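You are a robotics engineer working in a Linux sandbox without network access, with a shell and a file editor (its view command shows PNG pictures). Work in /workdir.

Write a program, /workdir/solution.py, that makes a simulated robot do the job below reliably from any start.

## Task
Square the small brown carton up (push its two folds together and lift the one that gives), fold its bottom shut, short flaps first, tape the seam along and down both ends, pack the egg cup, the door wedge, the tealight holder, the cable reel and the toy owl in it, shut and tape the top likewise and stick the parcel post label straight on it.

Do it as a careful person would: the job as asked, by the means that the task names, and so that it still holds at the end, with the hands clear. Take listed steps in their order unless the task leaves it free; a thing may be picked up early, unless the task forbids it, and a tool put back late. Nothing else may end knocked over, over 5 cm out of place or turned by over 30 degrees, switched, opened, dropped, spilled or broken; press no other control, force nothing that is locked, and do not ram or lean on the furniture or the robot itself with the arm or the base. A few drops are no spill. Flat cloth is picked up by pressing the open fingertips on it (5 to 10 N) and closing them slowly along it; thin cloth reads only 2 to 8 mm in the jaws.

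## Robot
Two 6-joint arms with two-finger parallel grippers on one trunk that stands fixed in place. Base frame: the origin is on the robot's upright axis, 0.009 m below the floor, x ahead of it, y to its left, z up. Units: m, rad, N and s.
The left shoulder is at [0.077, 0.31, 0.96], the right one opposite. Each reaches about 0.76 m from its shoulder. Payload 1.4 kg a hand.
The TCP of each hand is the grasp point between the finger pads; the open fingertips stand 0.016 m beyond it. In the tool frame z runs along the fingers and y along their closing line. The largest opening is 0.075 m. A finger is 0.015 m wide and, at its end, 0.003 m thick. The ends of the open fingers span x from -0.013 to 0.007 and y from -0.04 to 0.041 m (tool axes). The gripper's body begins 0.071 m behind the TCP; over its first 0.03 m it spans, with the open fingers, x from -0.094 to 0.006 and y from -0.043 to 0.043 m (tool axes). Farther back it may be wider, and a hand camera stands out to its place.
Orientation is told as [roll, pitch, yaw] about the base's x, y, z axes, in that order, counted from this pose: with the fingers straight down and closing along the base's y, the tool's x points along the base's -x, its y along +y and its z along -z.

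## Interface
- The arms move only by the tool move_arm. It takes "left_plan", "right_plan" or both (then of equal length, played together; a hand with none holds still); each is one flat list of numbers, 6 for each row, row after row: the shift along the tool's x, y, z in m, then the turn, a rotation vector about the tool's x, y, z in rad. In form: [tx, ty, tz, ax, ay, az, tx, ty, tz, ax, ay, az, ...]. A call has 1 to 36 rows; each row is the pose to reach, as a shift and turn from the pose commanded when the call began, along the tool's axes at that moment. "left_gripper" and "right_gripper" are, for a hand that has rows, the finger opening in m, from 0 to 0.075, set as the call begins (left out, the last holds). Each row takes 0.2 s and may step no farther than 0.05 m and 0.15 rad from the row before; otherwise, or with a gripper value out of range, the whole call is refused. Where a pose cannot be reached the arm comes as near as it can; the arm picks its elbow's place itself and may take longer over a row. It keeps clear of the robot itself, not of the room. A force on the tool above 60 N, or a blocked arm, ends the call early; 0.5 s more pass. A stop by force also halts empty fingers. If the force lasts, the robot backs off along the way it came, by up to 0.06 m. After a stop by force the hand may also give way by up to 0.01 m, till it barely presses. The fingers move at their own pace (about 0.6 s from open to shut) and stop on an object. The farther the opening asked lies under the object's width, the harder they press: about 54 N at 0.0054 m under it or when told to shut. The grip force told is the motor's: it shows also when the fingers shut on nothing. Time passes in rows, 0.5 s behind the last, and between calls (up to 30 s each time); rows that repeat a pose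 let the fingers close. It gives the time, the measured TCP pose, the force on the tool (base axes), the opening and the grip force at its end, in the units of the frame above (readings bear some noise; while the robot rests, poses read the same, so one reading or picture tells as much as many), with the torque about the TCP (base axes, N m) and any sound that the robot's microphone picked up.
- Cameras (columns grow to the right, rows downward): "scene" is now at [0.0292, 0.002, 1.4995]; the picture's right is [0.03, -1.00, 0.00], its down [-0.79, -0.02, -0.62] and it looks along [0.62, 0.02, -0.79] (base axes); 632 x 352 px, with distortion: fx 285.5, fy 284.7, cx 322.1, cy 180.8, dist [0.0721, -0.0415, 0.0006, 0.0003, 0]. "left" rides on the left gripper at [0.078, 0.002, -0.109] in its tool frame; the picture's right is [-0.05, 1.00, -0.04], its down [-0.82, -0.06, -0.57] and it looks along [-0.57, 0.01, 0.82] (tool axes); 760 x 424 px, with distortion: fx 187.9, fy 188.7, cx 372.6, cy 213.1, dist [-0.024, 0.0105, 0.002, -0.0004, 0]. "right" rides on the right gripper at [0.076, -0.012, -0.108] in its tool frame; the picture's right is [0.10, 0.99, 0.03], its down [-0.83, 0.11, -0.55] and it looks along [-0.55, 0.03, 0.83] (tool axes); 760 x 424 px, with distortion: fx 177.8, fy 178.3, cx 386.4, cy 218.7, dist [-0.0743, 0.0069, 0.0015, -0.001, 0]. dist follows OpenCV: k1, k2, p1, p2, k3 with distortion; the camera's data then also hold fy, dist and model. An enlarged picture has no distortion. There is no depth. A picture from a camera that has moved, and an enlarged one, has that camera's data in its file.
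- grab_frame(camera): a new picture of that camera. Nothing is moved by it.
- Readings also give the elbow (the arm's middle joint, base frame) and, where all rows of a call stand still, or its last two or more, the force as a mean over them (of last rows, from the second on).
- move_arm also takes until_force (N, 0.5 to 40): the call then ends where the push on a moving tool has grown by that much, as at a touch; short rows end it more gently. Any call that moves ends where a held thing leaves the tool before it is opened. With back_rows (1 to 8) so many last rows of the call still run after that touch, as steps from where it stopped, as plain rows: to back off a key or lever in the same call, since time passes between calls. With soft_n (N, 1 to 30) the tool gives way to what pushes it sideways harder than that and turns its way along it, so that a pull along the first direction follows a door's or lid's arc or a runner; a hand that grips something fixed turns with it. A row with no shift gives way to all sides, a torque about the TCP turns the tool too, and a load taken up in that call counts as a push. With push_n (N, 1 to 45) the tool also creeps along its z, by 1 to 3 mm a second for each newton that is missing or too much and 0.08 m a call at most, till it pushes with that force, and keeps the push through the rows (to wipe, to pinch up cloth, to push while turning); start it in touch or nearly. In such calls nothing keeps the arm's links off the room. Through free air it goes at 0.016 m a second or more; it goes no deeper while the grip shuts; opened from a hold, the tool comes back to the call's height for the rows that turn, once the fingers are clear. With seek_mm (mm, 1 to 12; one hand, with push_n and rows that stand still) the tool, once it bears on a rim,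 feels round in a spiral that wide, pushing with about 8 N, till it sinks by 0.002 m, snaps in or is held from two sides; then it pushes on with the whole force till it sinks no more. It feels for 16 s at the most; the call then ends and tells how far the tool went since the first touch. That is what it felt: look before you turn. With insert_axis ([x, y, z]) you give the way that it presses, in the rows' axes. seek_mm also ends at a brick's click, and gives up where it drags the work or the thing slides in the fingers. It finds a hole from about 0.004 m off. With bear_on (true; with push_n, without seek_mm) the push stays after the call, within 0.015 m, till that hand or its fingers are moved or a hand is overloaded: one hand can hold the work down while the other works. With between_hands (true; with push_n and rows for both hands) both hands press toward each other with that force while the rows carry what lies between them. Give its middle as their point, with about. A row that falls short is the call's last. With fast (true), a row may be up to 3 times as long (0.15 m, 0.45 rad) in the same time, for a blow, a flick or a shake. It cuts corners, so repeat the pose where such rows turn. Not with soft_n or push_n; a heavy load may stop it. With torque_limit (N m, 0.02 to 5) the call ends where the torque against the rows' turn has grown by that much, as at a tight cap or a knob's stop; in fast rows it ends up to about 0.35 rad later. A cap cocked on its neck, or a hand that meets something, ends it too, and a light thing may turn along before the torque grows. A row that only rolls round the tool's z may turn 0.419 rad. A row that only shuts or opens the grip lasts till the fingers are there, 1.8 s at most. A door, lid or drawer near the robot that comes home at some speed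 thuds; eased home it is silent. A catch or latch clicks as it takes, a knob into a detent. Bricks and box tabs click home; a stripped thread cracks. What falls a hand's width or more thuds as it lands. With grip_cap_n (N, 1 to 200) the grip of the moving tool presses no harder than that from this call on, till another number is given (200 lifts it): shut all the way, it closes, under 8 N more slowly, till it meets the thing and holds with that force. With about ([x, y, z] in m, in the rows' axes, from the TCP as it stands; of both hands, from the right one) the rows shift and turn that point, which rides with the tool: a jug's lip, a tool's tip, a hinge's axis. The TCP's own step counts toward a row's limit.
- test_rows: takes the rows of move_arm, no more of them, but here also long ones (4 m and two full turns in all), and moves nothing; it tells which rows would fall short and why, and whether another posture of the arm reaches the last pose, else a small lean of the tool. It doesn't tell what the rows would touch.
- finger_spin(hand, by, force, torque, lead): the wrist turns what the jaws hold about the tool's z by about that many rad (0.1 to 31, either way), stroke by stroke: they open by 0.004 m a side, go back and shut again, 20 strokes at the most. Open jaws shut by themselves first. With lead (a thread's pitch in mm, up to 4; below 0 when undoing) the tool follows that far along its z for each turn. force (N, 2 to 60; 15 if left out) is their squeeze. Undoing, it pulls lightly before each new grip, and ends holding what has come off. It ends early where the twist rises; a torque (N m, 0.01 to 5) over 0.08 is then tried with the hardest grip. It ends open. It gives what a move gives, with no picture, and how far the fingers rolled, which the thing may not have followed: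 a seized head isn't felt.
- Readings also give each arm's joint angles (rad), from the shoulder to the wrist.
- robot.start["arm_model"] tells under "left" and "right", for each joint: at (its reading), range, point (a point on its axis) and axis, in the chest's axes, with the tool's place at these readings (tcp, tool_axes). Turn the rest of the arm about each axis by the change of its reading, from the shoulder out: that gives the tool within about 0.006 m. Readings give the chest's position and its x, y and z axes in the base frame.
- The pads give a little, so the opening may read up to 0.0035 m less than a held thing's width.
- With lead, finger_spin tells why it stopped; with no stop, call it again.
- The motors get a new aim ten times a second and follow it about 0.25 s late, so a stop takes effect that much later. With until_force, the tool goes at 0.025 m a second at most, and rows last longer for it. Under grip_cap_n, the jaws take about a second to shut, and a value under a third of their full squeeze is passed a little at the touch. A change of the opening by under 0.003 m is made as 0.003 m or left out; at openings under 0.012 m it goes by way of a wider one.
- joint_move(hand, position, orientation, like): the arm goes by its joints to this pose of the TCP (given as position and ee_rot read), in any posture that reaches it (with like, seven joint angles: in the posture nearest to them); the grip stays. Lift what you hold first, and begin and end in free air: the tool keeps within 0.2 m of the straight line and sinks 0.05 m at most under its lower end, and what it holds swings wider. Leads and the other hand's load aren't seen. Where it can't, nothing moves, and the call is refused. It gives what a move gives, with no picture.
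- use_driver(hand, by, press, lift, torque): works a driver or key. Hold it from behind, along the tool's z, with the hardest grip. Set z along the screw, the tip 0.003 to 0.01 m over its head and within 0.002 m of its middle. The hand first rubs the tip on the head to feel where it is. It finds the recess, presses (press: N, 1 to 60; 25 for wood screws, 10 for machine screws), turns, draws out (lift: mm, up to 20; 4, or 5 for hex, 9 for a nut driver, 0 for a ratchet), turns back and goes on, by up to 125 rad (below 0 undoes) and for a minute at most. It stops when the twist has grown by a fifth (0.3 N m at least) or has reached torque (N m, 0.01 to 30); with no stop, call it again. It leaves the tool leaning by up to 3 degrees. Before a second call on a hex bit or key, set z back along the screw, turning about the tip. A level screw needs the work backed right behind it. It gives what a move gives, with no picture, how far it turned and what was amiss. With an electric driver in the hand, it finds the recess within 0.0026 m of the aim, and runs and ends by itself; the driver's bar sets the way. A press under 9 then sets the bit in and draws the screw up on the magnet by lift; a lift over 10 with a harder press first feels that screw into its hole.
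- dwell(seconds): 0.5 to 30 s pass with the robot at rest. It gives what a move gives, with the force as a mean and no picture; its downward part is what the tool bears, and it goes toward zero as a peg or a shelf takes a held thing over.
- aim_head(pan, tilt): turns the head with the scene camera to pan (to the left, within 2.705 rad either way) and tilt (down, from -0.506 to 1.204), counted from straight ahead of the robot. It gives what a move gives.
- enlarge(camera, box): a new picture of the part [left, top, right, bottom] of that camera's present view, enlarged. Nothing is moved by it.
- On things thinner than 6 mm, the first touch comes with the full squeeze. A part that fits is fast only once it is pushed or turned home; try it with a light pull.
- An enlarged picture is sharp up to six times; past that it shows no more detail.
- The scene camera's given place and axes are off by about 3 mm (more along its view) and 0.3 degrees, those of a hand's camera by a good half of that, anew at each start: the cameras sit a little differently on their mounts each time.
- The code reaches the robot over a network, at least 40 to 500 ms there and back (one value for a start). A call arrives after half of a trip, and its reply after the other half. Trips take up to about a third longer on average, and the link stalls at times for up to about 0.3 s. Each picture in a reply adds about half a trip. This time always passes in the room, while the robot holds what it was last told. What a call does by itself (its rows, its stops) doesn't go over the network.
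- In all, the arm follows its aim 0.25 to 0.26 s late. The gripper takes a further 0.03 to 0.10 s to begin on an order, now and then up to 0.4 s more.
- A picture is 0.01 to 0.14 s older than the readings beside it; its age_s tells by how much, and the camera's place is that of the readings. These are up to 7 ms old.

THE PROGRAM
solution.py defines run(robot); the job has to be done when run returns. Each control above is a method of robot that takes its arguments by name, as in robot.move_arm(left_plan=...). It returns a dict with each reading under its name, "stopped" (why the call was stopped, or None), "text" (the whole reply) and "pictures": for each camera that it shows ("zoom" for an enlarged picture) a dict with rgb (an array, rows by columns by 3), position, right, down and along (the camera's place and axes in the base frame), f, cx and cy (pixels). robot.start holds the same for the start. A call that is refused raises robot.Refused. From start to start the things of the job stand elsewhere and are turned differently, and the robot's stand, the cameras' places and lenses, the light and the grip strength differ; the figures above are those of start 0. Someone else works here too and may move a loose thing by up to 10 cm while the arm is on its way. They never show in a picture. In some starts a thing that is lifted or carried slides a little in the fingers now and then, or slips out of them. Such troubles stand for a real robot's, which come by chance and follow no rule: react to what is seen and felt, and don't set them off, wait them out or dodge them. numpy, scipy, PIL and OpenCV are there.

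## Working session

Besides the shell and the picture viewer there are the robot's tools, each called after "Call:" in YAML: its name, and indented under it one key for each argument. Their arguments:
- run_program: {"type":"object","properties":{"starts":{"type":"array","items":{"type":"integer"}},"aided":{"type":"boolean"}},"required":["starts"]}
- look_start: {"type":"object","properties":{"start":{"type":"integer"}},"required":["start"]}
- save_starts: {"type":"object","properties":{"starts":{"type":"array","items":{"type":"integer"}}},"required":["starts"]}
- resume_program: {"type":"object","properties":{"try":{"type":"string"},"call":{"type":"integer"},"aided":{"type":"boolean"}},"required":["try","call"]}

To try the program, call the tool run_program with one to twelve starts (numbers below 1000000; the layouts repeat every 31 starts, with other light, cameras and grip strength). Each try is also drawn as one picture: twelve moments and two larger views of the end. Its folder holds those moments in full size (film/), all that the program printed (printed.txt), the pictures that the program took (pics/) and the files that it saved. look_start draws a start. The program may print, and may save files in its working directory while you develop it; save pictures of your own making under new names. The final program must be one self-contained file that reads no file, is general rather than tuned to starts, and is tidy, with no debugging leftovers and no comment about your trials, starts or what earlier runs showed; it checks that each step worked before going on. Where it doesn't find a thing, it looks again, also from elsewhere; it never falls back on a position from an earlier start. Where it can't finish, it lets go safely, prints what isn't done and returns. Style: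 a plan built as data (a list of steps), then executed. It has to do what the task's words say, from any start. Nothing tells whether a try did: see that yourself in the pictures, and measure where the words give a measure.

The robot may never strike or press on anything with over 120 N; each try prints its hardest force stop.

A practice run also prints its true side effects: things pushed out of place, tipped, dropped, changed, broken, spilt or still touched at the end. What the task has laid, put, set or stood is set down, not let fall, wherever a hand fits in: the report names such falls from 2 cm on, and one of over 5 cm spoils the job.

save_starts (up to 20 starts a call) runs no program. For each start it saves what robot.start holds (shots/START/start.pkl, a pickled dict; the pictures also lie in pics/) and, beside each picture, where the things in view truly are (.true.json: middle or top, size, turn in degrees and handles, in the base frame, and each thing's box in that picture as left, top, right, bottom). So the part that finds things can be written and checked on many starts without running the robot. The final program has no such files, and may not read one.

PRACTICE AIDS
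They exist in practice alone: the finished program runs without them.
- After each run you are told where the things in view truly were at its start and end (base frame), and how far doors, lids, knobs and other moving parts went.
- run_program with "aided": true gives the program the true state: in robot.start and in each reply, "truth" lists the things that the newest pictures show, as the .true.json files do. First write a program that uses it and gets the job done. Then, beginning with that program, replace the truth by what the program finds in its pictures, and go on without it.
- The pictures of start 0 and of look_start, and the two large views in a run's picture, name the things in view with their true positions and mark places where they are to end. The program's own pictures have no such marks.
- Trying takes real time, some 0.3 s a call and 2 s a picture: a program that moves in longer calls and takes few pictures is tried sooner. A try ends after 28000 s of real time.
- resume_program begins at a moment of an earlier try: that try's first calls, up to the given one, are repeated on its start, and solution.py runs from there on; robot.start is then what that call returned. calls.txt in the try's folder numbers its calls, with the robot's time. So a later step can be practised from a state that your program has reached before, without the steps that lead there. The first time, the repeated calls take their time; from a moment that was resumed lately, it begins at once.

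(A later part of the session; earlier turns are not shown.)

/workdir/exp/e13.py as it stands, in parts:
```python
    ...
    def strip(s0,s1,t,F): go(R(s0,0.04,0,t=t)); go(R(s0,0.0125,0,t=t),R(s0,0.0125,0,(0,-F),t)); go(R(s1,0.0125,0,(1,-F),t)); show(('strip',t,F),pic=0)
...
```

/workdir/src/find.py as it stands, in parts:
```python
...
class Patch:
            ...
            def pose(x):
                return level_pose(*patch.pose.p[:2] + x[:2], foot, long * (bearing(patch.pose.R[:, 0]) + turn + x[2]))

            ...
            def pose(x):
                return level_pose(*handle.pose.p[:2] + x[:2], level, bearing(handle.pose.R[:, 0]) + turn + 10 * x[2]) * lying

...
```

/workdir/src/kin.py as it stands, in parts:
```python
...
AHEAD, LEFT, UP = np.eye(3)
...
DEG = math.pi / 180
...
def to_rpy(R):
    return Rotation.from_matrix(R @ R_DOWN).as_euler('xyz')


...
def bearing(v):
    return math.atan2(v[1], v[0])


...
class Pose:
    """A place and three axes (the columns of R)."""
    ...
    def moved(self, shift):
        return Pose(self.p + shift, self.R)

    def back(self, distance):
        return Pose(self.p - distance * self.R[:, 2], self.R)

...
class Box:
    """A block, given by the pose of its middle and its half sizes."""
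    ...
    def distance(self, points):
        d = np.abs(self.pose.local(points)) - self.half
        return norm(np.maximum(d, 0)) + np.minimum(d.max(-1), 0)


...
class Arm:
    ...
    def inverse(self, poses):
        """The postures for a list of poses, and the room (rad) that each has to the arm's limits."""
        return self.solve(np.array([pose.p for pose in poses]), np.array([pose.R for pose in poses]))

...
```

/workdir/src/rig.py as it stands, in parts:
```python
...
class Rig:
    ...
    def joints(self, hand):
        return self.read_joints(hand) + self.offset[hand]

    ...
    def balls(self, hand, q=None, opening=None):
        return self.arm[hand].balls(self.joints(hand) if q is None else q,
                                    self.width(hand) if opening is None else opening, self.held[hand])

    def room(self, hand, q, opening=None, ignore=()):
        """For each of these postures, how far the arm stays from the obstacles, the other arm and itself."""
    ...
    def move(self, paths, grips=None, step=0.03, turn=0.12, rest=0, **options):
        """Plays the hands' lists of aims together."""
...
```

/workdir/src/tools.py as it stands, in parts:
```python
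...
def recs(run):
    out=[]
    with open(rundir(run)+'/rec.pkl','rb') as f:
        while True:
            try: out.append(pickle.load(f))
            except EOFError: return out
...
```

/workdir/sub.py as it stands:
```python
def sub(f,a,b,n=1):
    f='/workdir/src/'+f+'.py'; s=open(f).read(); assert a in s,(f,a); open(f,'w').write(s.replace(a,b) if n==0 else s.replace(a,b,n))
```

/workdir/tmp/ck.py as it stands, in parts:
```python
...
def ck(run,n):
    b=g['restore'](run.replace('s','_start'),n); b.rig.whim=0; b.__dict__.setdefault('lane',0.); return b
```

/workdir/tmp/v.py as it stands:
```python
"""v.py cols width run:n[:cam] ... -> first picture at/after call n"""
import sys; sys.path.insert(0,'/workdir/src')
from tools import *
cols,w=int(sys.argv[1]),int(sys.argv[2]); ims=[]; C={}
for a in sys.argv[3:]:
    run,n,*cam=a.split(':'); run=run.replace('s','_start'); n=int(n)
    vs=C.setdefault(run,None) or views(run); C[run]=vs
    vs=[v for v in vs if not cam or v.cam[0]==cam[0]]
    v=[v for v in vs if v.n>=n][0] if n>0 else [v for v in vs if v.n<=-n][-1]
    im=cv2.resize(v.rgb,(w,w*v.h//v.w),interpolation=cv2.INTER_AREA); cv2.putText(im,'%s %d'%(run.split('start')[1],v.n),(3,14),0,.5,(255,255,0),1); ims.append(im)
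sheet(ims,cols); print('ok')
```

```bash
cd /workdir && cat src/touch.py && sed -n 95,248p src/kin.py && grep -n "def see_tray" -A16 src/find.py
```

```text
from find import *  # LOCAL

# ---------------------------------------------------------------- choosing how to hold the hands

TIP = vec(0, 0, 0.011)
TIP_RADIUS = 0.006
UNREACHED = 1000.0


def all_turns(spacing=14 * DEG):
    """Tool axes, evenly spread, with the fingers anywhere from straight down to level."""
    turns = []
    for tilt in np.arange(0.5, 7) * spacing:
        for yaw in np.linspace(-math.pi, math.pi, round(2 * math.pi * math.sin(tilt) / spacing), endpoint=False):
            z = leaning(heading(yaw), tilt)
            turns += [axes(z, rot(z, roll) @ -heading(yaw)) for roll in np.arange(16) * math.pi / 8]
    return np.array(turns)


TURNS = all_turns()


def shortfall(value, wanted):
    return np.maximum(1 - value / wanted, 0) ** 2


def strain(rig, hand, p, R, opening=0.0, boxes=(), ignore=()):
    """The postures for these poses, and how awkward each is: near the arm's limits, these boxes or anything else.

    The fingertips may touch the boxes. The rig's whim makes a repeated attempt choose differently."""
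    q, slack = rig.arm[hand].solve(p, R)
    cost, kept = np.full(len(q), UNREACHED), slack > 0.02
    if kept.any():
        cost[kept] = 1.5 * shortfall(slack[kept], 0.3) + 2 * shortfall(rig.room(hand, q[kept], opening, ignore), 0.02)
    if kept.any() and boxes:
        middles, radii = rig.balls(hand, q[kept], opening)
        gaps = np.min([box.distance(middles) for box in boxes], 0) - radii
        cost[kept] += shortfall(gaps[:, np.r_[2:9, 11:18]].min(1), 0.008) + 2 * shortfall(gaps[:, 18:].min(1), 0.02)
    return q, cost + rig.whim * rig.random.random(len(q))


def rate(rig, hand, options, poses, opening=0.0, scenes=None, ignore=()):
    """The options' own costs, with how ill poses(*option) suit the arm added to them."""
    costs = []
    for k, column in enumerate(zip(*(poses(*option) for option in options))):
        p, R = np.array([pose.p for pose in column]), np.array([pose.R for pose in column])
        costs.append(strain(rig, hand, p, R, opening, scenes[k] if scenes else (), ignore)[1])
    rig.costs = np.array(costs)  # DEV
    return np.max(costs, 0) + 0.3 * np.mean(costs, 0) + list(options.values())


def choose(rig, hand, options, *rating):
    """The best rated of the options, and its cost."""
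    total = rate(rig, hand, options, *rating)
    log_choice(hand, list(options)[total.argmin()], total.min(), rig.costs[:, total.argmin()])  # DEV
    return list(options)[total.argmin()], total.min()


class Touch:
    """The shut fingers push on a point: with their tips, or with a flank just behind the tips if it is on an edge.

    With a twist, they should have turned so far about their push since the touch before."""
    FLANKS = unit([[-.72, .1, -.69], [-.72, -.1, -.69], [0, .2, -1], [0, -.2, -1]])

    def __init__(self, point, force, on_edge=False, twist=0.0):
        self.point, self.force, self.on_edge, self.twist = point, force, on_edge, twist

    def choices(self, rig, hand, boxes, ignore, keep=400):
        """The best poses for it, with their postures, balls and costs."""
        p = self.point - TIP_RADIUS * unit(self.force) - TURNS @ TIP
        q, cost = strain(rig, hand, p, TURNS, 0.0, boxes, ignore)
        push = unit(self.force) @ TURNS
        cost += 5 * (push @ self.FLANKS.T).max(1) ** 2 + 0.3 * (1 + TURNS[:, 2, 2]) if self.on_edge else 0.3 * (1 - push[:, 2])
        best = np.argsort(cost)[:keep]
        if cost[best[0]] >= UNREACHED:
            raise Failed('the %s arm cannot reach there' % hand)
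        middles, radii = rig.balls(hand, q[best], 0.0)
        return dict(touch=self, p=p[best], R=TURNS[best], q=q[best], cost=cost[best], middles=middles, radii=radii)


def cheapest(rig, choices, others):
    """The cheapest smooth way through the stages' choices that stays off the other arm's balls."""
    total, steps = 0, []
    for k, choice in enumerate(choices):
        if k:
            sums = total + 2 * (((choice['q'][:, None] - choices[k - 1]['q']) * [1, .5, .5, 1, 1, .6]) ** 2).sum(-1)
            if choice['touch'].twist:
                swept = np.cross(unit(choice['touch'].force), choices[k - 1]['R'], axisb=1, axisc=1)
                sums += 6 * (np.einsum('iab,jab->ij', choice['R'], swept) / 2 - choice['touch'].twist) ** 2
            steps.append(sums.argmin(1))
            total = sums.min(1)
        total = total + choice['cost']
        if others:
            total = total + 3 * shortfall(rig.apart((choice['middles'], choice['radii']), others[k]), 0.055)
    picks = [int(total.argmin())]
    for step in steps[::-1]:
        picks.insert(0, step[picks[0]])
    return total.min(), picks


def steer(rig, touches, scenes, ignore=()):
    """An aim for each touch of one hand or both; scenes holds the boxes that are about at each."""
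    ignore = ('carton', *ignore) + (('arm',) if len(touches) == 2 else ())
    choices = {h: [t.choices(rig, h, boxes, ignore) for t, boxes in zip(touches[h], scenes)] for h in touches}
    results = []
    for order in itertools.permutations(touches):
        picks, costs, others = {}, {}, None
        for h in order * len(order):
            costs[h], picks[h] = cheapest(rig, choices[h], others)
            others = [(c['middles'][i], c['radii']) for c, i in zip(choices[h], picks[h])]
        results.append((sum(costs.values()), picks))
    picks = min(results, key=lambda r: r[0])[1]
    log('steer %.1f' % min(r[0] for r in results), *[h[0] + ' ' + ','.join('%.0f' % (10 * c['cost'][i]) for c, i in zip(choices[h], picks[h])) for h in touches])  # DEV
    return {h: [Aim(Pose(c['p'][i], c['R'][i]), t.force) for t, c, i in zip(touches[h], choices[h], picks[h])]
            for h in touches}


def eased(aim, gap=0.0):
    """An aim without its force, drawn back by this gap."""
    return aim.moved(-gap * unit(aim.force))


def fingertips(point, z, x):
    """The pose with the ends of the fingers at this point."""
    return Pose(point, axes(z, x)).back(0.016)


def viewing_postures(rig, hand, points, side=UP, boxes=()):
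    """Postures, best first, in which the hand's camera sees these points from near by and from about this side."""
    arm, view, middle = rig.arm[hand], rig.camera[hand], points.mean(0)
    postures = rig.random.uniform([-1.3, -.5, .8, -1.3, -1.3, -1.8], [1.3, 1.1, 2.6, 1.3, 1.3, 1.8], (60000, 6))
    p, R = arm.chain(postures)[:2]
    away = p + R @ view.mount.p - middle
    postures = postures[(norm(away) < 0.5) & (unit(away) @ side > 0.55 + 0.4 * bool(boxes)) & ((unit(away) * R[..., 2]).sum(1) < -0.4)][:1500]
    rated = []
    for q in postures[rig.room(hand, postures) > 0.05] if len(postures) else ():
        view.pose, view.arms = arm.forward(q) * view.mount, rig.balls(hand, q)
        seen = view.shows(points, 15) & ~hidden(view, points) & (ray_depths(view.pose.p, points - view.pose.p, boxes) > 0.97)
        rated.append((seen.mean() - norm(view.pose.p - middle), q))
    if len(rated) < 6:
        raise Failed('the %s hand finds no place to look from' % hand)
    log('viewing', hand, len(rated), '%.2f' % max(r[0] for r in rated))  # DEV
    return np.array([q for _, q in sorted(rated, key=lambda r: -r[0])])

def wrap(angle, period=2 * math.pi):
    return (angle + period / 2) % period - period / 2


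class Pose:
    """A place and three axes (the columns of R)."""

    def __init__(self, p, R=None):
        self.p = np.array(p, float)
        self.R = np.eye(3) if R is None else np.array(R, float)

    def __mul__(self, other):
        return Pose(self.p + self.R @ other.p, self.R @ other.R)

    def inv(self):
        return Pose(-self.R.T @ self.p, self.R.T)

    def at(self, *local):
        return np.asarray(local[0] if len(local) == 1 else local, float) @ self.R.T + self.p

    def local(self, points):
        return (np.asarray(points, float) - self.p) @ self.R

    def moved(self, shift):
        return Pose(self.p + shift, self.R)

    def back(self, distance):
        return Pose(self.p - distance * self.R[:, 2], self.R)

    def turned(self, axis, angle, about=None):
        R = rot(axis, angle)
        about = self.p if about is None else about
        return Pose(about + R @ (self.p - about), R @ self.R)

    def toward(self, other, share):
        return Pose(self.p + share * (other.p - self.p), rotv(share * rlog(other.R @ self.R.T)) @ self.R)

    def angle_to(self, other):
        return float(norm(rlog(other.R @ self.R.T)))


class Box:
    """A block, given by the pose of its middle and its half sizes."""
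    SIGNS = np.array(list(itertools.product((-1, 1), repeat=3)), float)

    def __init__(self, pose, half):
        self.pose, self.half = pose, np.array(half, float)

    def corners(self):
        return self.pose.at(self.SIGNS * self.half)

    def distance(self, points):
        d = np.abs(self.pose.local(points)) - self.half
        return norm(np.maximum(d, 0)) + np.minimum(d.max(-1), 0)


# ---------------------------------------------------------------- the arms

class Arm:
    """An arm's kinematics. Its joints: swivel, shoulder, elbow, wrist pitch, wrist yaw and roll."""
    LINKS = np.array([[0.02, 0, 0], [0, 0, 0.264], [0.245, 0, 0.06], [0, 0, -0.074], [0, 0, 0], [-0.044, 0, -0.1663]])
    SHAFTS = (2, 1, 1, 1, 0, 2)
    ZERO = vec(0, 0, 1, 1, 0, 0) * math.pi / 2
    LOW = vec(-2.5, -1.536, 0.035, -1.536, -1.536, -2.059)
    HIGH = vec(2.5, 2.059, 3.054, 1.536, 1.536, 2.059)
    STIFFNESS = vec(80, 80, 80, 10, 10, 10)
    FRICTION = vec(0.3, 1.2, 0.8, 0.05, 0.07, 0.04)
    WAYS = unit([way for way in itertools.product((-1, 0, 1), repeat=3) if any(way)])
    # balls (x, y, z, radius) that cover a finger and the rest of the hand, in the tool's axes
    FINGER = np.array([[0, .002, .011, .006], [-.004, .003, -.001, .009], [-.001, .006, -.018, .010],
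                       [-.018, .005, -.014, .010], [-.005, .009, -.036, .013], [-.033, .008, -.03, .012],
                       [-.008, .014, -.058, .016], [-.048, .012, -.048, .014], [-.072, .014, -.066, .016]])
    HAND = np.array([[x, y, -.088, .02] for x in (-.008, -.043, -.078) for y in (-.027, 0, .027)] +
                    [[-.044, 0, -.12, .032], [-.044, 0, -.166, .045], [.015, 0, -.125, .012],
                     [.045, 0, -.125, .012], [.085, 0, -.122, .028]])
    # among all the balls: the camera and what is held, those at the shoulder and those from there to past the elbow
    OUTRIGGERS, SHOULDER, UPPER = slice(31, -9), slice(-9, -7), slice(-9, -2)

    def __init__(self, hand):
        self.side = 1 if hand == 'right' else -1
        self.shift = np.zeros(3)

    @property
    def base(self):
        return vec(0.06, -0.3 * self.side, 0.96) + self.shift

    def joints(self, reading):
        s = self.side
        return vec(s * reading[0], reading[1], reading[3], reading[4], s * (math.pi / 2 - reading[5]), -s * reading[6])

    def chain(self, q):
        """The tool's place and axes, and each joint's place and shaft; q may be an array of postures."""
        q = np.asarray(q, float) - self.ZERO
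        p, R = self.base + np.zeros(q.shape[:-1] + (3,)), np.eye(3)
        points, shafts = [], []
        for i, shaft in enumerate(self.SHAFTS):
            R = R @ spins(shaft, q[..., i])
            points.append(p)
            shafts.append(R[..., shaft])
            p = p + R @ self.LINKS[i]
        return p, R @ R_DOWN, np.stack(points, -2), np.stack(shafts, -2)

    def forward(self, q):
        return Pose(*self.chain(q)[:2])

    def inverse(self, poses):
        """The postures for a list of poses, and the room (rad) that each has to the arm's limits."""
        return self.solve(np.array([pose.p for pose in poses]), np.array([pose.R for pose in poses]))

    def solve(self, p, R):
        R = R @ R_DOWN
        wrist = p - R @ self.LINKS[5] - self.base
        swivel = np.arctan2(wrist[:, 1], wrist[:, 0])
        M = spins(2, -swivel) @ R
        pitch = wrap(np.arctan2(M[:, 0, 2], M[:, 2, 2]) + 1.0) - 1.0
        link = -self.LINKS[3, 2]
        out = norm(wrist[:, :2]) - self.LINKS[0, 0] + link * np.sin(pitch)
        up = wrist[:, 2] + link * np.cos(pitch)
        upper, fore = self.LINKS[1, 2], norm(self.LINKS[2])
        cosine = (out ** 2 + up ** 2 - upper ** 2 - fore ** 2) / (2 * upper * fore)
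        bend = np.arccos(np.clip(cosine, -1, 1))
        shoulder = np.arctan2(out, up) - np.arctan2(fore * np.sin(bend), upper + fore * np.cos(bend))
        elbow = bend + math.atan2(self.LINKS[2, 2], self.LINKS[2, 0])
        q = np.column_stack([swivel, shoulder, elbow, pitch + math.pi - shoulder - elbow,
                             -np.arcsin(np.clip(M[:, 1, 2], -1, 1)), np.arctan2(M[:, 1, 0], M[:, 1, 1])])
        stretch = 8 * (upper + fore - np.hypot(out, up))
        return q, np.minimum(np.minimum(q - self.LOW, self.HIGH - q).min(1), stretch)

    def reachable(self, pose):
        """The pose itself or, if it is just out of reach, the same place with the tool turned as little as need be."""
        for angle in np.arange(0, 25, 1.5) * DEG:
            R = Rotation.from_rotvec(angle * self.WAYS).as_matrix() @ pose.R
            slack = self.solve(pose.p, R)[1]
            if slack.max() > 0:
                return Pose(pose.p, R[slack.argmax()])
        raise Failed('the %s arm cannot reach there' % HANDS[self.side > 0])

    def torques(self, q, force, point):
        """What the joints must give for the tool to exert this force at a point given in its own axes."""
        p, R, points, shafts = self.chain(q)
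        at = p + np.einsum('...ij,...j->...i', R, point)
        return np.einsum('...ji,...i->...j', np.cross(shafts, at[..., None, :] - points), force)

    def balls(self, q, opening, held=None):
        """Middles and radii of balls that cover the fingers (first), the hand, what it holds and the links."""
        p, R, points, _ = self.chain(q)
        finger = self.FINGER + [0, opening / 2, 0, 0]
        local = np.vstack([finger, finger * [1, -1, 1, 1], self.HAND] + ([] if held is None else [held]))
        middles = [p[..., None, :] + np.einsum('...ij,kj->...ki', R, local[:, :3])]
        for joint, shares in ((1, (0.0, 0.25, 0.5, 0.75, 1.0)), (2, (0.25, 0.5, 0.75, 1.0))):
            a, b = points[..., joint, None, :], points[..., joint + 1, None, :]
            middles.append(a + vec(*shares)[:, None] * (b - a))
        return np.concatenate(middles, -2), np.r_[local[:, 3], .055, .05, .045, .045, .06, .065, .05, .04, .045]
375:def see_tray(view, level, middle):
376-    """A box round the tray, whose rim is a thin light line."""
377-    _, saturation, brightness = np.moveaxis(shades(view, level), -1, 0)
378-    rim = np.minimum(cv2.morphologyEx(brightness, cv2.MORPH_TOPHAT, np.ones((11, 11))), 0.2) * (saturation < 0.15)
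379-    rim, along = cv2.GaussianBlur(rim, (0, 0), 3), np.linspace(-0.9, 0.9, 12)
380-    outline = vec(0.112, 0.083, 0.015) * [p for a in along for side in (-1, 1) for p in ((a, side, 1), (side, a, 1))]
381-    places = np.array([(middle[0] + x, middle[1] + y, level) for x in np.arange(-.06, .061, .004) for y in np.arange(-.06, .061, .004)])
382-    yaws = np.arange(0, 180, 2) * DEG
383-    scores = np.array([trace(view, rim, places[:, None] + outline @ rot(UP, yaw).T).mean(1) for yaw in yaws])
384-    i, j = np.unravel_index(scores.argmax(), scores.shape)
385-    return Box(Pose(places[j] + 0.008 * UP, rot(UP, yaws[i])), (0.114, 0.085, 0.008))
386-
387-
388-def taped(view, level, lid, points):
389-    """At which of these points, in the lid's axes, there is tape, which is of a deeper colour than the card on both sides."""
390-    saturation = cv2.GaussianBlur(shades(view, level)[..., 1], (0, 0), 1.5)
391-    on, beside = (trace(view, saturation, lid.at(points[:, None] + np.outer((-aside, aside), LEFT))) for aside in (0.007, 0.055))
```

```bash
cd /workdir && cat tmp/ck.py tmp/mv.py && ./lg 070_start29 170 | grep -av '^carton\|^ true' | sed -n '/top seam from one/,$p' | head -60
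```

```text
"""load a checkpoint with the present solution.py: g (globals), b (bench)"""
import sys,os,runpy
sys.path.insert(0,'/workdir/src')
from tools import *
os.makedirs('/workdir/tmp/w',exist_ok=True); os.chdir('/workdir/tmp/w')
G=runpy.run_path('/workdir/solution.py'); g=G['run'].__globals__
g['log']=print
def ck(run,n):
    b=g['restore'](run.replace('s','_start'),n); b.rig.whim=0; b.__dict__.setdefault('lane',0.); return b
"""mv.py run name...: when things moved (truth)"""
import sys; sys.path.insert(0,'/workdir/src')
from tools import *
last={}
for r in recs(sys.argv[1].replace('s','_start')):
    for t in r.get('truth',[]):
        n=short(t['name'])
        if any(a in n for a in sys.argv[2:]) and ('centre' in t or 'top' in t):
            c=vec(*t.get('centre',t.get('top')))
            if n not in last or norm(c-last[n])>.006: print(r['n'],n,c,t.get('yaw'),t.get('tilt')); last[n]=c
===== tape the top seam from one end attempt 0 call 621 t 1948.8 cpu 88
gun [0.401 -0.654 0.762 50.5] 1.40 [2811, 5949]
gun [0.400 -0.652 0.762 50.5] 1.41 [2689, 5884]
gun [0.402 -0.658 0.762 51.9] 1.41 [105, 10547]
hover tape gun [4 -7 0] 1.4
take right tape gun 0.022 0.023 [3 3 2]
choose lay_strip l [0, 35] 0.10 
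grasp [-3.1 0.9 1.3] 0.003
fine [-4.9 0.1 1.2] 0.0000
>> ('holding', ([-0.087 , -0.0094, -0.005])) [-0.2 -0.4 -23.3] [-6.7 -1.1 4.8] [0.277, -0.21, 0.783] 91.0 90
held [-110 -19 0 109 2 0] 0.38
 !! heard: rip
>> [0.121 0.009 -0.029] [0.2 -4.2 -22.8] [0.6 5.3 3.1] [0.277, -0.21, 0.783] 91.0 90
 !! heard: rip
>> [0.125 0.011 -0.054] [0.2 -4.2 -22.8] [1.4 6.1 1.6] [0.277, -0.21, 0.783] 91.0 90
 !! heard: rip, rip
>> [0.101 0.016 0.030] [-0.3 0.2 -22.3] [0.3 0.1 -0.2] [0.277, -0.21, 0.783] 91.0 90
held [-107 1 0 113 1 0] 0.93
 !! heard: rip
>> [0.090 0.006 0.004] [-0.1 -0.8 -22.8] [-2.8 0 -2.2] [0.277, -0.21, 0.783] 91.0 90
aside 1 lane 10
 !! heard: rip, rip, rip
>> [-0.030 0.008 0.004] [-0.1 -0.8 -22.8] [6.1 1.8 -13.8] [0.277, -0.21, 0.783] 91.0 90
 !! heard: snap
>> [-0.013 0.013 0.149] [-0.1 -0.3 -22.9] [-4.7 -2.5 4.5] [0.277, -0.21, 0.783] 91.0 90
tape [0.25 0.25 0.25 0.25 0.25 0.25 0.26 0.25 0.26 0.25 0.26 0.26]
tape [0.25 0.24 0.25 0.25]
===== turn the carton end for end attempt 0 call 659 t 2049.0 cpu 91
tape [0.25 0.26 0.26 0.26]
tape [-0.01 -0.01 -0.01 -0.01]
steer 0.6 l 0,0,0,1 r 0,0,0,1
tape [0.23 0.23 0.22 0.21]
tape [0 -0.01 -0.01 -0.01]
steer 1.2 l 1,0,0,0,0,1,2 r 1,1,0,0,0,1,1
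XXXXX the left arm finds no free way call 671
>> [-0.6 -0.2 -1.9] [-0.2 -0.3 1.6] [0.308, -0.168, 0.783] 44.0 90
===== turn the carton end for end attempt 1 call 674 t 2087.5 cpu 101
tape [0.23 0.23 0.22 0.21]
tape [-0.01 -0.01 -0.01 -0.01]
steer 2.1 l 2,2,1,1,0,1,1 r 2,1,1,1,1,2,2
tape [-0.01 -0.01 0 0 ]
tape [0.25 0.24 0.23 0.23]
steer 1.2 l 1,2,1,1 r 2,1,2,1
===== tape the top seam from the other end attempt 0 call 694 t 2147.1 cpu 105
gun [0.398 -0.651 0.762 50.9] 1.40 [2820, 5929]
gun [0.397 -0.650 0.762 51.0] 1.41 [2776, 5875]
gun [0.400 -0.655 0.762 52.4] 1.43 [128, 10812]
hover tape gun [4 -6 0] 1.5
take right tape gun 0.022 0.023 [5 3 5]
choose lay_strip l [0, 35] 0.10 
grasp [-5.3 -3 1.5] 0.007
fine [-4.3 0 4 ] 0.0000
>> ('holding', ([-0.0811, -0.0024, -0.001])) [-0.2 -0.9 -22.4] [-9.7 -1.4 6.9] [0.423, -0.213, 0.783] -89.0 90
held [-110 -12 0 110 2 0] 0.46
 !! heard: rip
>> [0.123 0.009 -0.032] [0.3 -4.6 -22.4] [-0.5 5 4.3] [0.423, -0.213, 0.783] -89.0 90
 !! heard: rip
>> [0.126 0.010 -0.054] [0.3 -4.6 -22.4] [0.7 5.7 3.1] [0.423, -0.213, 0.783] -89.0 90
 !! heard: rip, rip
>> [0.100 0.016 0.030] [-0.5 0 -21.4] [-3.8 -1.8 4.1] [0.423, -0.213, 0.783] -89.0 90
```

```bash
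cd /workdir && sed -n 1,78p src/tools.py | grep -n "^def " ; cat > tmp/t1.py <<'E'
from ck import *
import glob
print(sorted(int(os.path.basename(f).split('.')[0].strip('ck_')) for f in glob.glob('/workdir/runs/070_start29/**/ck*',recursive=True)))
E
cd tmp && python3 t1.py; python3 mv.py 070s29 tray
```

```text
9:def load(f):
14:def ortho(v,frame,x0,x1,y0,y1,res,grid=None):
27:def save(im,f='/workdir/tmp/a.png'): Image.fromarray(im).save(f)
28:def sheet(ims,cols,f='/workdir/tmp/a.png',scale=1):
34:def rundir(run): return sorted(glob.glob('/workdir/runs/%s*'%run if 'start' not in run else '/workdir/runs/'+run))[0]
35:def recs(run):
41:def short(n): return n.replace('small brown carton ', '').replace('small brown ', '')
42:def views(run):
62:def P(r,h): return Pose(r[h+'_position'],from_rpy(r[h+'_ee_rot']))
63:def start(n): return pickle.load(open(f'/workdir/shots/{n}/start.pkl','rb'))
64:def truth(n):
70:def arms_of(now,off=None):
73:def draw(v,boxes,im=None,col=(255,0,0)):
[14, 37, 59, 75, 99, 110, 111, 160, 193, 231, 285, 327, 352, 377, 433, 458, 482, 506, 555, 621, 659, 694, 734, 764]
16 order tray [0.522 0.042 0.739] 106.0 0
581 order tray [0.54  0.063 0.739] 106.0 0
585 order tray [ 0.466 -0.008  0.739] 93.0 0
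666 order tray [0.472 0.    0.739] 91.0 0
```

```bash
cd /workdir/tmp && cat > t1.py <<'E'
from ck import *
b=ck('070s29',555); rig=b.rig
print('level',b.level,'tray',b.tray.pose.p,bearing(b.tray.pose.R[:,0])/DEG, list(rig.obstacles))
for r in recs('070_start29'):
    if 577<=r['n']<=587 or 662<=r['n']<=668:
        if 'left_position' not in r: continue
        rig.now=r
        m,rad=rig.balls('left')
        d=b.tray.distance(m)-rad
        i=d.argmin()
        tr=[t for t in r.get('truth',[]) if 'tray' in t['name']]
        print(r['n'],np.round(rig.pose('left').p,3),np.round(to_rpy(rig.pose('left').R)/DEG),'gap %.3f'%d[i],i,np.round(m[i],3),rad[i], r.get('left_wrist_force'), tr[0] if tr and r['n'] in (581,) else '')
E
python3 t1.py
```

```text
level 0.7338849089807029 tray [0.5244 0.0441 0.7419] 18.0 ['stand', 'table', 'back', 'carton', 'leaflet', 'feeder', 'tray', 'tape gun']
577 [0.1  0.52 1.  ] [ 0. -0. 74.] gap 0.407 32 [0.056 0.323 0.968] 0.055 [0.8, -0.3, -1.5] 
578 [0.1  0.52 1.  ] [ 0. -0. 74.] gap 0.407 32 [0.056 0.323 0.968] 0.055 [0.3, -0.7, -0.4] 
579 [0.1  0.52 1.  ] [ 0. -0. 74.] gap 0.407 32 [0.056 0.323 0.968] 0.055 [-0.1, -0.4, 0.1] 
581 [ 0.48  -0.015  0.819] [-76. -22.   6.] gap 0.039 31 [0.379 0.094 0.816] 0.028 [-0.9, 0.4, 2.0] {'name': 'order tray', 'centre': [0.54, 0.063, 0.739], 'size': [0.163, 0.222, 0.016], 'yaw': 106.0, 'tilt': 0, 'foot_top_z': [0.731, 0.747]}
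582 [ 0.48  -0.016  0.82 ] [-76. -22.   6.] gap 0.039 31 [0.379 0.093 0.816] 0.028 [-1.2, 0.4, 0.5] 
584 [ 0.468 -0.034  0.82 ] [-76. -22.   5.] gap 0.042 31 [0.368 0.076 0.815] 0.028 [2.7, 3.1, -1.1] 
585 [ 0.375 -0.082  0.821] [-76. -24.  -6.] gap 0.052 20 [0.394 0.008 0.819] 0.02 [0.7, 6.6, 2.0] 
586 [ 0.361 -0.06   0.814] [-76. -22.  -9.] gap 0.048 20 [0.384 0.029 0.813] 0.02 [0.7, -1.0, -1.2] 
662 [ 0.358 -0.058  0.817] [-76. -23.  -8.] gap 0.051 20 [0.38  0.032 0.816] 0.02 [-0.5, -0.7, 0.7] 
664 [ 0.355 -0.076  0.817] [-76. -22.  -9.] gap 0.053 20 [0.379 0.014 0.815] 0.02 [-1.6, 8.0, 1.8] 
665 [ 0.445 -0.124  0.817] [-76. -22. -10.] gap 0.045 31 [0.377 0.008 0.812] 0.028 [1.0, 4.7, 0.5] 
666 [ 0.469 -0.109  0.818] [-76. -22.  -9.] gap 0.036 31 [0.397 0.021 0.813] 0.028 [-4.0, 2.6, 0.0] 
668 [0.144 0.543 0.988] [-4. -3. 71.] gap 0.405 32 [0.058 0.322 0.968] 0.055 [0.6, 1.6, 0.3] 
```

```bash
cd /workdir && python3 tmp/v.py 2 800 070s29:-583:s 070s29:-663:s
```

```text
ok
```

View /workdir/tmp/a.png

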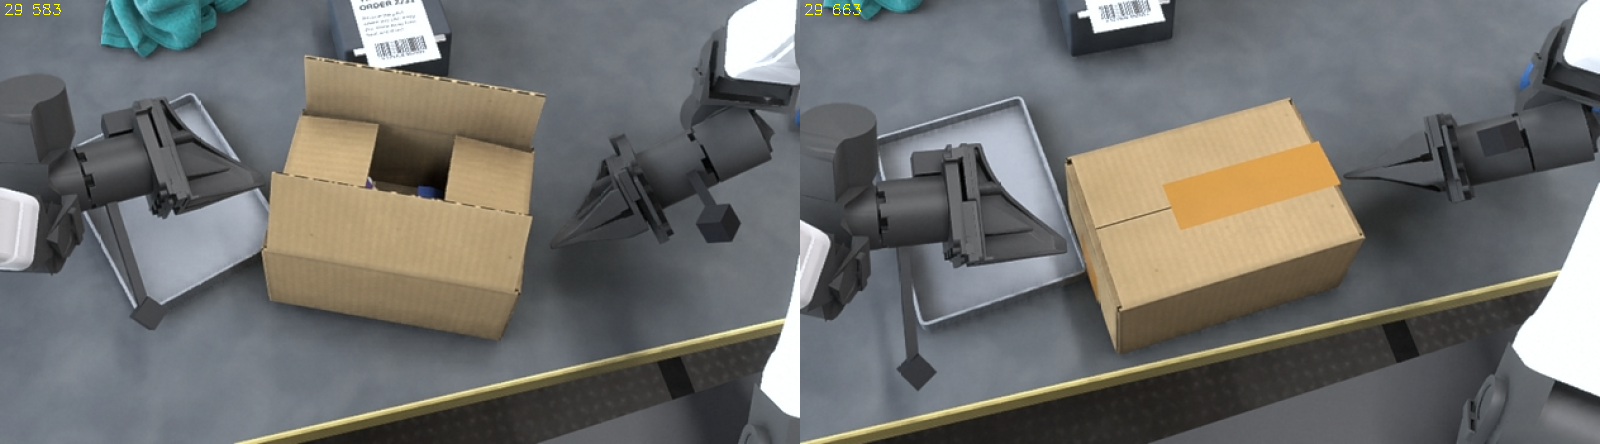

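```bash
cd /workdir/tmp && cat > t1.py <<'E'
import sys; sys.path.insert(0,'/workdir/src')
from tools import *
for r in recs('070_start29'):
    if 556<=r['n']<=590 or 660<=r['n']<=669:
        tr=[(t['centre'],t['yaw'],t['tilt']) for t in r.get('truth',[]) if 'tray' in t['name']]
        ca=[(t.get('centre'),t.get('yaw')) for t in r.get('truth',[]) if t['name'].endswith('brown carton')]
        print(r['n'],r.get('call'),np.round(r.get('left_position',[0]),3),np.round(r.get('right_position',[0]),3),tr,ca[:1])
E
python3 t1.py | cut -c1-170
```

```text
556 None [ 0.288 -0.13   0.943] [ 0.083 -0.533  1.003] [] [([0.282, -0.219, 0.784], 93.0)]
557 None [0] [0] [] [([0.282, -0.219, 0.784], 93.0)]
558 None [ 0.289 -0.133  0.892] [ 0.083 -0.533  1.003] [] [([0.282, -0.219, 0.784], 93.0)]
559 None [ 0.287 -0.132  0.89 ] [ 0.083 -0.533  1.003] [] [([0.283, -0.219, 0.783], 93.0)]
560 None [ 0.323 -0.132  0.882] [ 0.083 -0.533  1.003] [] [([0.286, -0.22, 0.784], 93.0)]
561 None [ 0.321 -0.129  0.877] [ 0.083 -0.533  1.003] [] [([0.286, -0.22, 0.784], 93.0)]
562 None [ 0.321 -0.129  0.877] [ 0.083 -0.533  1.003] [] [([0.286, -0.22, 0.784], 93.0)]
563 None [ 0.346 -0.128  0.919] [ 0.083 -0.533  1.003] [] [([0.286, -0.22, 0.784], 93.0)]
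564 None [0.106 0.501 0.996] [ 0.083 -0.533  1.003] [] [([0.286, -0.22, 0.784], 93.0)]
565 None [0] [0] [] [([0.286, -0.22, 0.784], 93.0)]
566 None [ 0.303 -0.186  0.929] [ 0.083 -0.533  1.003] [] [([0.286, -0.22, 0.784], 93.0)]
567 None [ 0.261 -0.224  0.833] [ 0.083 -0.533  1.003] [] [([0.286, -0.22, 0.784], 93.0)]
568 None [0.108 0.505 1.001] [ 0.083 -0.533  1.003] [] [([0.342, -0.113, 0.789], 63.0)]
569 None [0.108 0.505 1.   ] [ 0.083 -0.533  1.003] [] [([0.342, -0.113, 0.789], 63.0)]
570 None [0.108 0.505 1.   ] [ 0.461 -0.237  0.938] [] [([0.342, -0.113, 0.789], 63.0)]
571 None [ 0.266 -0.202  0.832] [ 0.461 -0.237  0.938] [] [([0.342, -0.113, 0.789], 63.0)]
572 None [ 0.261 -0.219  0.825] [ 0.461 -0.237  0.938] [] [([0.342, -0.113, 0.789], 63.0)]
573 None [0] [0] [] [([0.342, -0.113, 0.789], 63.0)]
574 None [0] [0] [] [([0.342, -0.113, 0.789], 63.0)]
575 None [ 0.261 -0.219  0.825] [ 0.457 -0.233  0.936] [] [([0.342, -0.113, 0.789], 63.0)]
576 None [ 0.261 -0.219  0.825] [ 0.459 -0.23   1.025] [] [([0.342, -0.113, 0.789], 63.0)]
577 None [0.106 0.505 1.   ] [ 0.459 -0.23   1.025] [] [([0.342, -0.113, 0.789], 63.0)]
578 None [0.106 0.505 1.   ] [ 0.459 -0.23   1.025] [] [([0.342, -0.113, 0.789], 63.0)]
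579 None [0.106 0.505 1.   ] [ 0.085 -0.536  1.005] [] [([0.342, -0.113, 0.789], 63.0)]
580 None [0] [0] [] [([0.342, -0.113, 0.789], 63.0)]
581 None [ 0.488 -0.018  0.815] [ 0.085 -0.536  1.005] [([0.54, 0.063, 0.739], 106.0, 0)] [([0.342, -0.113, 0.789], 63.0)]
582 None [ 0.488 -0.018  0.815] [ 0.33  -0.285  0.809] [([0.54, 0.063, 0.739], 106.0, 0)] [([0.342, -0.113, 0.789], 63.0)]
583 None [0] [0] [([0.54, 0.063, 0.739], 106.0, 0)] [([0.342, -0.113, 0.789], 63.0)]
584 None [ 0.475 -0.037  0.814] [ 0.34  -0.264  0.808] [([0.54, 0.063, 0.739], 106.0, 0)] [([0.341, -0.115, 0.788], 63.0)]
585 None [ 0.383 -0.084  0.815] [ 0.34  -0.342  0.812] [([0.466, -0.008, 0.739], 93.0, 0)] [([0.283, -0.207, 0.788], 88.0)]
586 None [ 0.368 -0.063  0.809] [ 0.346 -0.368  0.811] [([0.464, -0.009, 0.739], 93.0, 0)] [([0.277, -0.21, 0.784], 91.0)]
587 None [0] [0] [([0.464, -0.009, 0.739], 93.0, 0)] [([0.277, -0.21, 0.784], 91.0)]
588 None [ 0.252 -0.214  0.849] [ 0.346 -0.368  0.811] [] [([0.277, -0.21, 0.784], 91.0)]
589 None [ 0.253 -0.214  0.835] [ 0.346 -0.368  0.811] [] [([0.277, -0.21, 0.784], 91.0)]
590 None [0.234 0.531 1.032] [ 0.346 -0.368  0.811] [] [([0.277, -0.21, 0.784], 91.0)]
660 None [0] [0] [] [([0.277, -0.21, 0.783], 91.0)]
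661 None [ 0.365 -0.061  0.812] [ 0.084 -0.533  1.002] [([0.464, -0.009, 0.739], 93.0, 0)] [([0.277, -0.21, 0.783], 91.0)]
662 None [ 0.365 -0.061  0.812] [ 0.334 -0.36   0.813] [([0.464, -0.009, 0.739], 93.0, 0)] [([0.277, -0.21, 0.783], 91.0)]
663 None [0] [0] [([0.464, -0.009, 0.739], 93.0, 0)] [([0.277, -0.21, 0.783], 91.0)]
664 None [ 0.363 -0.078  0.811] [ 0.332 -0.34   0.811] [] [([0.276, -0.207, 0.783], 90.0)]
665 None [ 0.453 -0.126  0.813] [ 0.246 -0.303  0.812] [] [([0.308, -0.168, 0.784], 44.0)]
666 None [ 0.476 -0.111  0.815] [ 0.229 -0.32   0.811] [([0.472, 0.0, 0.739], 91.0, 0)] [([0.308, -0.168, 0.783], 44.0)]
667 None [0] [0] [([0.472, 0.0, 0.739], 91.0, 0)] [([0.308, -0.168, 0.783], 44.0)]
668 None [0.149 0.528 0.988] [ 0.229 -0.32   0.811] [] [([0.308, -0.168, 0.783], 44.0)]
669 None [0.108 0.506 1.001] [ 0.229 -0.32   0.811] [] [([0.308, -0.168, 0.783], 44.0)]
```

```bash
cd /workdir/tmp && cat > t1.py <<'E'
import sys,re,glob; sys.path.insert(0,'/workdir/src')
from tools import *
for d in sorted(glob.glob('/workdir/runs/06[5-9]_*')+glob.glob('/workdir/runs/070_*')):
  try: R=recs(d.split('/')[-1])
  except Exception as e: continue
  for k,r in enumerate(R):
    t=r.get('text','')
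    if 'out of reach' in t:
        i=t.find('out of reach'); a=r.get('args',{})
        print(d[-11:],r['n'],{h:len(a[h+'_plan'])//6 for h in('left','right') if h+'_plan' in a},t[max(0,i-40):i+190].split('\n')[0] if '\n' not in t[max(0,i-40):i] else t[t.rfind('\n',0,i)+1:i+220].split('\n')[0])
print(list(R[20]))
E
python3 t1.py | cut -c1-300
```

```text
065_start16 187 {'right': 13} right hand out of reach, approached as far as the arm can: row 9 (row 9: the arm would meet the other arm; short by 0.007 m and 0.0 rad)
065_start16 189 {'right': 10} right hand out of reach, approached as far as the arm can: row 3 (row 3: the arm would meet the other arm; short by 0.01 m and 0.0 rad)
065_start16 191 {'right': 10} right hand out of reach, approached as far as the arm can: row 3 (row 3: the arm would meet the other arm; short by 0.011 m and 0.0 rad)
065_start16 193 {'right': 10} right hand out of reach, approached as far as the arm can: row 3 (row 3: the arm would meet the other arm; short by 0.01 m and 0.0 rad)
065_start16 195 {'right': 10} right hand out of reach, approached as far as the arm can: row 3 (row 3: the arm would meet the other arm; short by 0.009 m and 0.0 rad)
065_start16 197 {'right': 10} right hand out of reach, approached as far as the arm can: row 3 (row 3: the arm would meet the other arm; short by 0.011 m and 0.0 rad)
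065_start16 199 {'right': 10} right hand out of reach, approached as far as the arm can: row 3 (row 3: the arm would meet the other arm; short by 0.011 m and 0.0 rad)
065_start16 201 {'right': 10} right hand out of reach, approached as far as the arm can: row 3 (row 3: the arm would meet the other arm; short by 0.011 m and 0.0 rad)
065_start16 203 {'right': 10} right hand out of reach, approached as far as the arm can: row 3 (row 3: the arm would meet the other arm; short by 0.01 m and 0.0 rad)
065_start16 205 {'right': 10} right hand out of reach, approached as far as the arm can: row 3 (row 3: the arm would meet the other arm; short by 0.011 m and 0.0 rad)
065_start16 207 {'right': 10} right hand out of reach, approached as far as the arm can: row 3 (row 3: the arm would meet the other arm; short by 0.013 m and 0.0 rad)
065_start16 209 {'right': 10} right hand out of reach, approached as far as the arm can: row 3 (row 3: the arm would meet the other arm; short by 0.012 m and 0.0 rad)
065_start16 211 {'right': 10} right hand out of reach, approached as far as the arm can: row 3 (row 3: the arm would meet the other arm; short by 0.01 m and 0.0 rad)
065_start16 213 {'right': 10} right hand out of reach, approached as far as the arm can: row 3 (row 3: the arm would meet the other arm; short by 0.011 m and 0.0 rad)
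065_start16 215 {'right': 10} right hand out of reach, approached as far as the arm can: row 3 (row 3: the arm would meet the other arm; short by 0.011 m and 0.0 rad)
068_start17 600 {'left': 6} left hand out of reach, approached as far as the arm can: row 3 (row 3: the arm would meet the robot's body; short by 0.017 m and 0.017 rad)
068_start25 218 {'left': 2} left hand out of reach, approached as far as the arm can: row 1 (row 1: the arm would meet the other arm; short by 0.005 m and 0.0 rad)
070_start24 597 {'left': 12, 'right': 12} right hand out of reach, approached as far as the arm can: row 10 (row 10: the arm would meet the robot's body; short by 0.004 m and 0.0 rad)
070_start29 238 {'left': 5, 'right': 5} right hand out of reach, approached as far as the arm can: row 5 (row 5: the arm would meet the robot's body; short by 0.01 m and 0.0 rad)
070_start29 241 {'right': 9} right hand out of reach, approached as far as the arm can: row 3 (row 3: the arm would meet the robot's body; short by 0.011 m and 0.0 rad)
070_start29 245 {'right': 9} right hand out of reach, approached as far as the arm can: row 3 (row 3: the arm would meet the robot's body; short by 0.008 m and 0.0 rad)
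070_start29 248 {'right': 10} right hand out of reach, approached as far as the arm can: row 4 (row 4: the arm would meet the robot's body; short by 0.014 m and 0.0 rad)
070_start29 262 {'left': 5, 'right': 5} right hand out of reach, approached as far as the arm can: row 4 (row 4: the arm would meet the robot's body; short by 0.004 m and 0.0 rad)
070_start29 265 {'right': 8} right hand out of reach, approached as far as the arm can: row 4 (row 4: the arm would meet the robot's body; short by 0.011 m and 0.0 rad)
070_start29 269 {'right': 7} right hand out of reach, approached as far as the arm can: row 3 (row 3: the arm would meet the robot's body; short by 0.012 m and 0.0 rad)
070_start31 461 {'left': 6} left hand out of reach, approached as far as the arm can: row 1 (row 1: the arm can't take that pose from this posture; short by 0.009 m and 0.035 rad)
['stopped', 'text', 'clock', 'left_position', 'left_ee_rot', 'left_wrist_force', 'left_mean force', 'left_torque', 'left_gripper_width', 'left_grip_force', 'left_joint angles', 'left_elbow', 'right_position', 'right_ee_rot', 'right_wrist_force', 'right_mean force', 'right_torque', 'right_gripper_wid
```

```bash
cd /workdir/tmp && cat > t1.py <<'E'
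from ck import *
for run,c,ns in (('070s29',231,(238,241,245,248,262,265,269)),('070s24',None,(597,)),('068s17',None,(600,))):
    import glob
    cs=sorted(int(os.path.basename(f).split('.')[0].strip('ck_')) for f in glob.glob('/workdir/runs/%s/**/ck*'%run.replace('s','_start'),recursive=True))
    b=ck(run,c or max(x for x in cs if x<=ns[0])); rig=b.rig; rig.held={'left':None,'right':None}
    for r in recs(run.replace('s','_start')):
        if r['n'] in ns:
            h='left' if 'left hand out' in r['text'] else 'right'
            rig.now=r
            m,rad=rig.balls(h)
            d=np.min([x.distance(m) for x in rig.obstacles['stand']],0)-rad; d[-9:-7]=9
            o=np.argsort(d)[:3]
            print(run,r['n'],h,np.round(rig.pose(h).p,3),np.round(to_rpy(rig.pose(h).R)/DEG),[(i,np.round(m[i],3).tolist(),round(d[i],3)) for i in o], np.round(rig.joints(h),2))
E
python3 t1.py | cut -c1-300
```

```text
070s29 238 right [ 0.257 -0.314  0.841] [ 59.  64. -53.] [(np.int64(18), [0.199, -0.386, 0.843], np.float64(0.019)), (np.int64(30), [0.192, -0.408, 0.91], np.float64(0.024)), (np.int64(31), [0.183, -0.391, 0.945], np.float64(0.027))] [-0.98  0.91  2.28  1.1   1.    0.04]
070s29 241 right [ 0.256 -0.313  0.841] [ 59.  64. -53.] [(np.int64(18), [0.199, -0.386, 0.843], np.float64(0.019)), (np.int64(30), [0.193, -0.408, 0.91], np.float64(0.024)), (np.int64(31), [0.183, -0.391, 0.945], np.float64(0.027))] [-0.97  0.91  2.28  1.1   0.99  0.03]
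070s29 245 right [ 0.256 -0.313  0.842] [ 59.  64. -53.] [(np.int64(18), [0.198, -0.385, 0.845], np.float64(0.018)), (np.int64(30), [0.193, -0.408, 0.911], np.float64(0.024)), (np.int64(21), [0.207, -0.398, 0.813], np.float64(0.027))] [-0.98  0.9   2.28  1.11  0.99  0.03]
070s29 248 right [ 0.257 -0.314  0.85 ] [ 59.  64. -53.] [(np.int64(18), [0.199, -0.387, 0.852], np.float64(0.019)), (np.int64(21), [0.208, -0.399, 0.821], np.float64(0.028)), (np.int64(30), [0.194, -0.409, 0.918], np.float64(0.029))] [-0.97  0.87  2.28  1.13  0.99  0.03]
070s29 262 right [ 0.283 -0.291  0.845] [   2.   77. -113.] [(np.int64(28), [0.21, -0.446, 0.84], np.float64(0.016)), (np.int64(24), [0.215, -0.373, 0.789], np.float64(0.035)), (np.int64(27), [0.229, -0.405, 0.829], np.float64(0.037))] [-0.84  0.86  2.37  0.95  1.12 -0.48]
070s29 265 right [ 0.28  -0.293  0.85 ] [  -1.   77. -116.] [(np.int64(28), [0.208, -0.448, 0.843], np.float64(0.016)), (np.int64(24), [0.212, -0.375, 0.793], np.float64(0.032)), (np.int64(27), [0.227, -0.408, 0.833], np.float64(0.035))] [-0.86  0.85  2.37  0.99  1.09 -0.46]
070s29 269 right [ 0.28  -0.293  0.85 ] [  -1.   77. -116.] [(np.int64(28), [0.208, -0.448, 0.843], np.float64(0.016)), (np.int64(24), [0.212, -0.375, 0.793], np.float64(0.032)), (np.int64(27), [0.227, -0.408, 0.833], np.float64(0.035))] [-0.86  0.85  2.37  0.99  1.09 -0.46]
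070s24 597 right [ 0.276 -0.281  0.855] [ 57.  65. -56.] [(np.int64(28), [0.217, -0.443, 0.852], np.float64(0.021)), (np.int64(18), [0.218, -0.353, 0.858], np.float64(0.038)), (np.int64(27), [0.236, -0.402, 0.842], np.float64(0.044))] [-0.85  0.78  2.42  0.98  1.11 -0.12]
068s17 600 left [ 0.282 -0.185  0.881] [ 38. -55. -81.] [(np.int64(31), [0.188, -0.071, 0.867], np.float64(-0.0)), (np.int64(30), [0.189, -0.092, 0.901], np.float64(0.018)), (np.int64(18), [0.201, -0.159, 0.918], np.float64(0.027))] [-1.36  0.57  1.86 -0.27  0.61 -0.04]
```

```bash
cd /workdir && cat > tmp/e.py <<'E'
from sub import sub
sub('rig',"Box(Pose([0.045, 0, 0.6]), (0.115, 0.41, 0.295))","Box(Pose([0.045, 0, 0.6]), (0.122, 0.45, 0.295))")
sub('main',"""            rig.move({hand: [rig.pose(hand), pose, pose.back(0.02).moved(0.07 * UP + rig.random.normal(0, rig.whim / 30, 3))]}, step=0.012)
""","""            ends = [pose.back(0.02).moved(0.07 * UP + shift) for shift in rig.random.normal(0, rig.whim / 30, (12, 3))]
            freest = rig.room(hand, rig.arm[hand].inverse(ends)[0]).argmax()
            rig.move({hand: [rig.pose(hand), pose, ends[freest]]}, step=0.012)
""")
E
PYTHONPATH=. python3 tmp/e.py && ./mk FAILS=18 && cat dry && ./dry 0 19 23 29 2>&1 | tail -30 | cut -c1-200
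```

```text
#!/bin/bash
# [LIM=steer limit CL=choice limit] dry [starts]: kinematic dry runs of solution.py; lists costly choices and failures
export OMP_NUM_THREADS=1 OPENBLAS_NUM_THREADS=1
S=${@:-$(seq 0 30)}
echo $S | tr ' ' '\n' | xargs -P2 -I{} sh -c 'rm -f /workdir/tmp/fake{}/log.txt; python3 /workdir/src/fake.py {} 2>&1 | tail -4 | cut -c1-150 > /workdir/tmp/dry{}.txt'
python3 - $S <<'P'
import sys,re,os
for s in sys.argv[1:]:
    last=open(f'tmp/dry{s}.txt').read().strip().split('\n')[-1]; out=[]; step=''
    if 'no data' in last: continue
    for l in open(f'tmp/fake{s}/log.txt'):
        l=re.sub(r'np.float64|\| -?180.0 -?0.0','',l.strip()); l=re.sub(r'(\.\d\d)\d+',r'\1',l); l=re.sub(r' +',' ',l)
        m=re.match(r'choose (?!grip_for).*?\] ([\d.]+)|squaring.* ([\d.]+)$|label plan \(+([\d.]+)',l)
        if l.startswith('====='): step=' '.join(l.split()[1:5])
        elif m and float(m.group(m.lastindex))>float(os.environ.get('CL',1.5)): out.append(l.replace('choose ',''))
        elif l.startswith('steer') and float(l.split()[1])>float(os.environ.get('LIM',20)) or re.search('^XXXXX|Error|^SOFT',l): out.append(step+': '+l)
    print(last.split(' sim')[0] if not out and ' sim' in last else last,*[chr(10)+'  '+o[:150] for o in list(dict.fromkeys(out))[:6]])
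P
0 sim 1086 s, cpu 21 s 
  gun_place r [0.5, -0.56, -98.0] 3.84 [0.5 0.5 0.4 1.1] 
  slide l [50, 20] 2.66 [1.9 0.8 0. 0. ] 
  gun_place r [0.5, -0.56, -98.0] 2.25 [0.5 0.5 0.4 1.1] 
  pack the egg cup: TypeError: <lambda>() takes 5 positional arguments but 6 were given
19 sim 1058 s, cpu 21 s 
  slide l [60, 30] 2.39 [1.6 0.6 0. 0. ] 
  pack the egg cup: TypeError: <lambda>() takes 5 positional arguments but 6 were given
23 sim 1051 s, cpu 21 s 
  pack the egg cup: TypeError: <lambda>() takes 5 positional arguments but 6 were given
29 sim 1019 s, cpu 20 s 
  squaring [0.42 -0.14 0.73 90.1] [0.42 -0.20 0.73 83.0] 1.67 
  square_up r [60, 35] 2.57 [1.8 0. 0. ] 
  pack the egg cup: TypeError: <lambda>() takes 5 positional arguments but 6 were given
```

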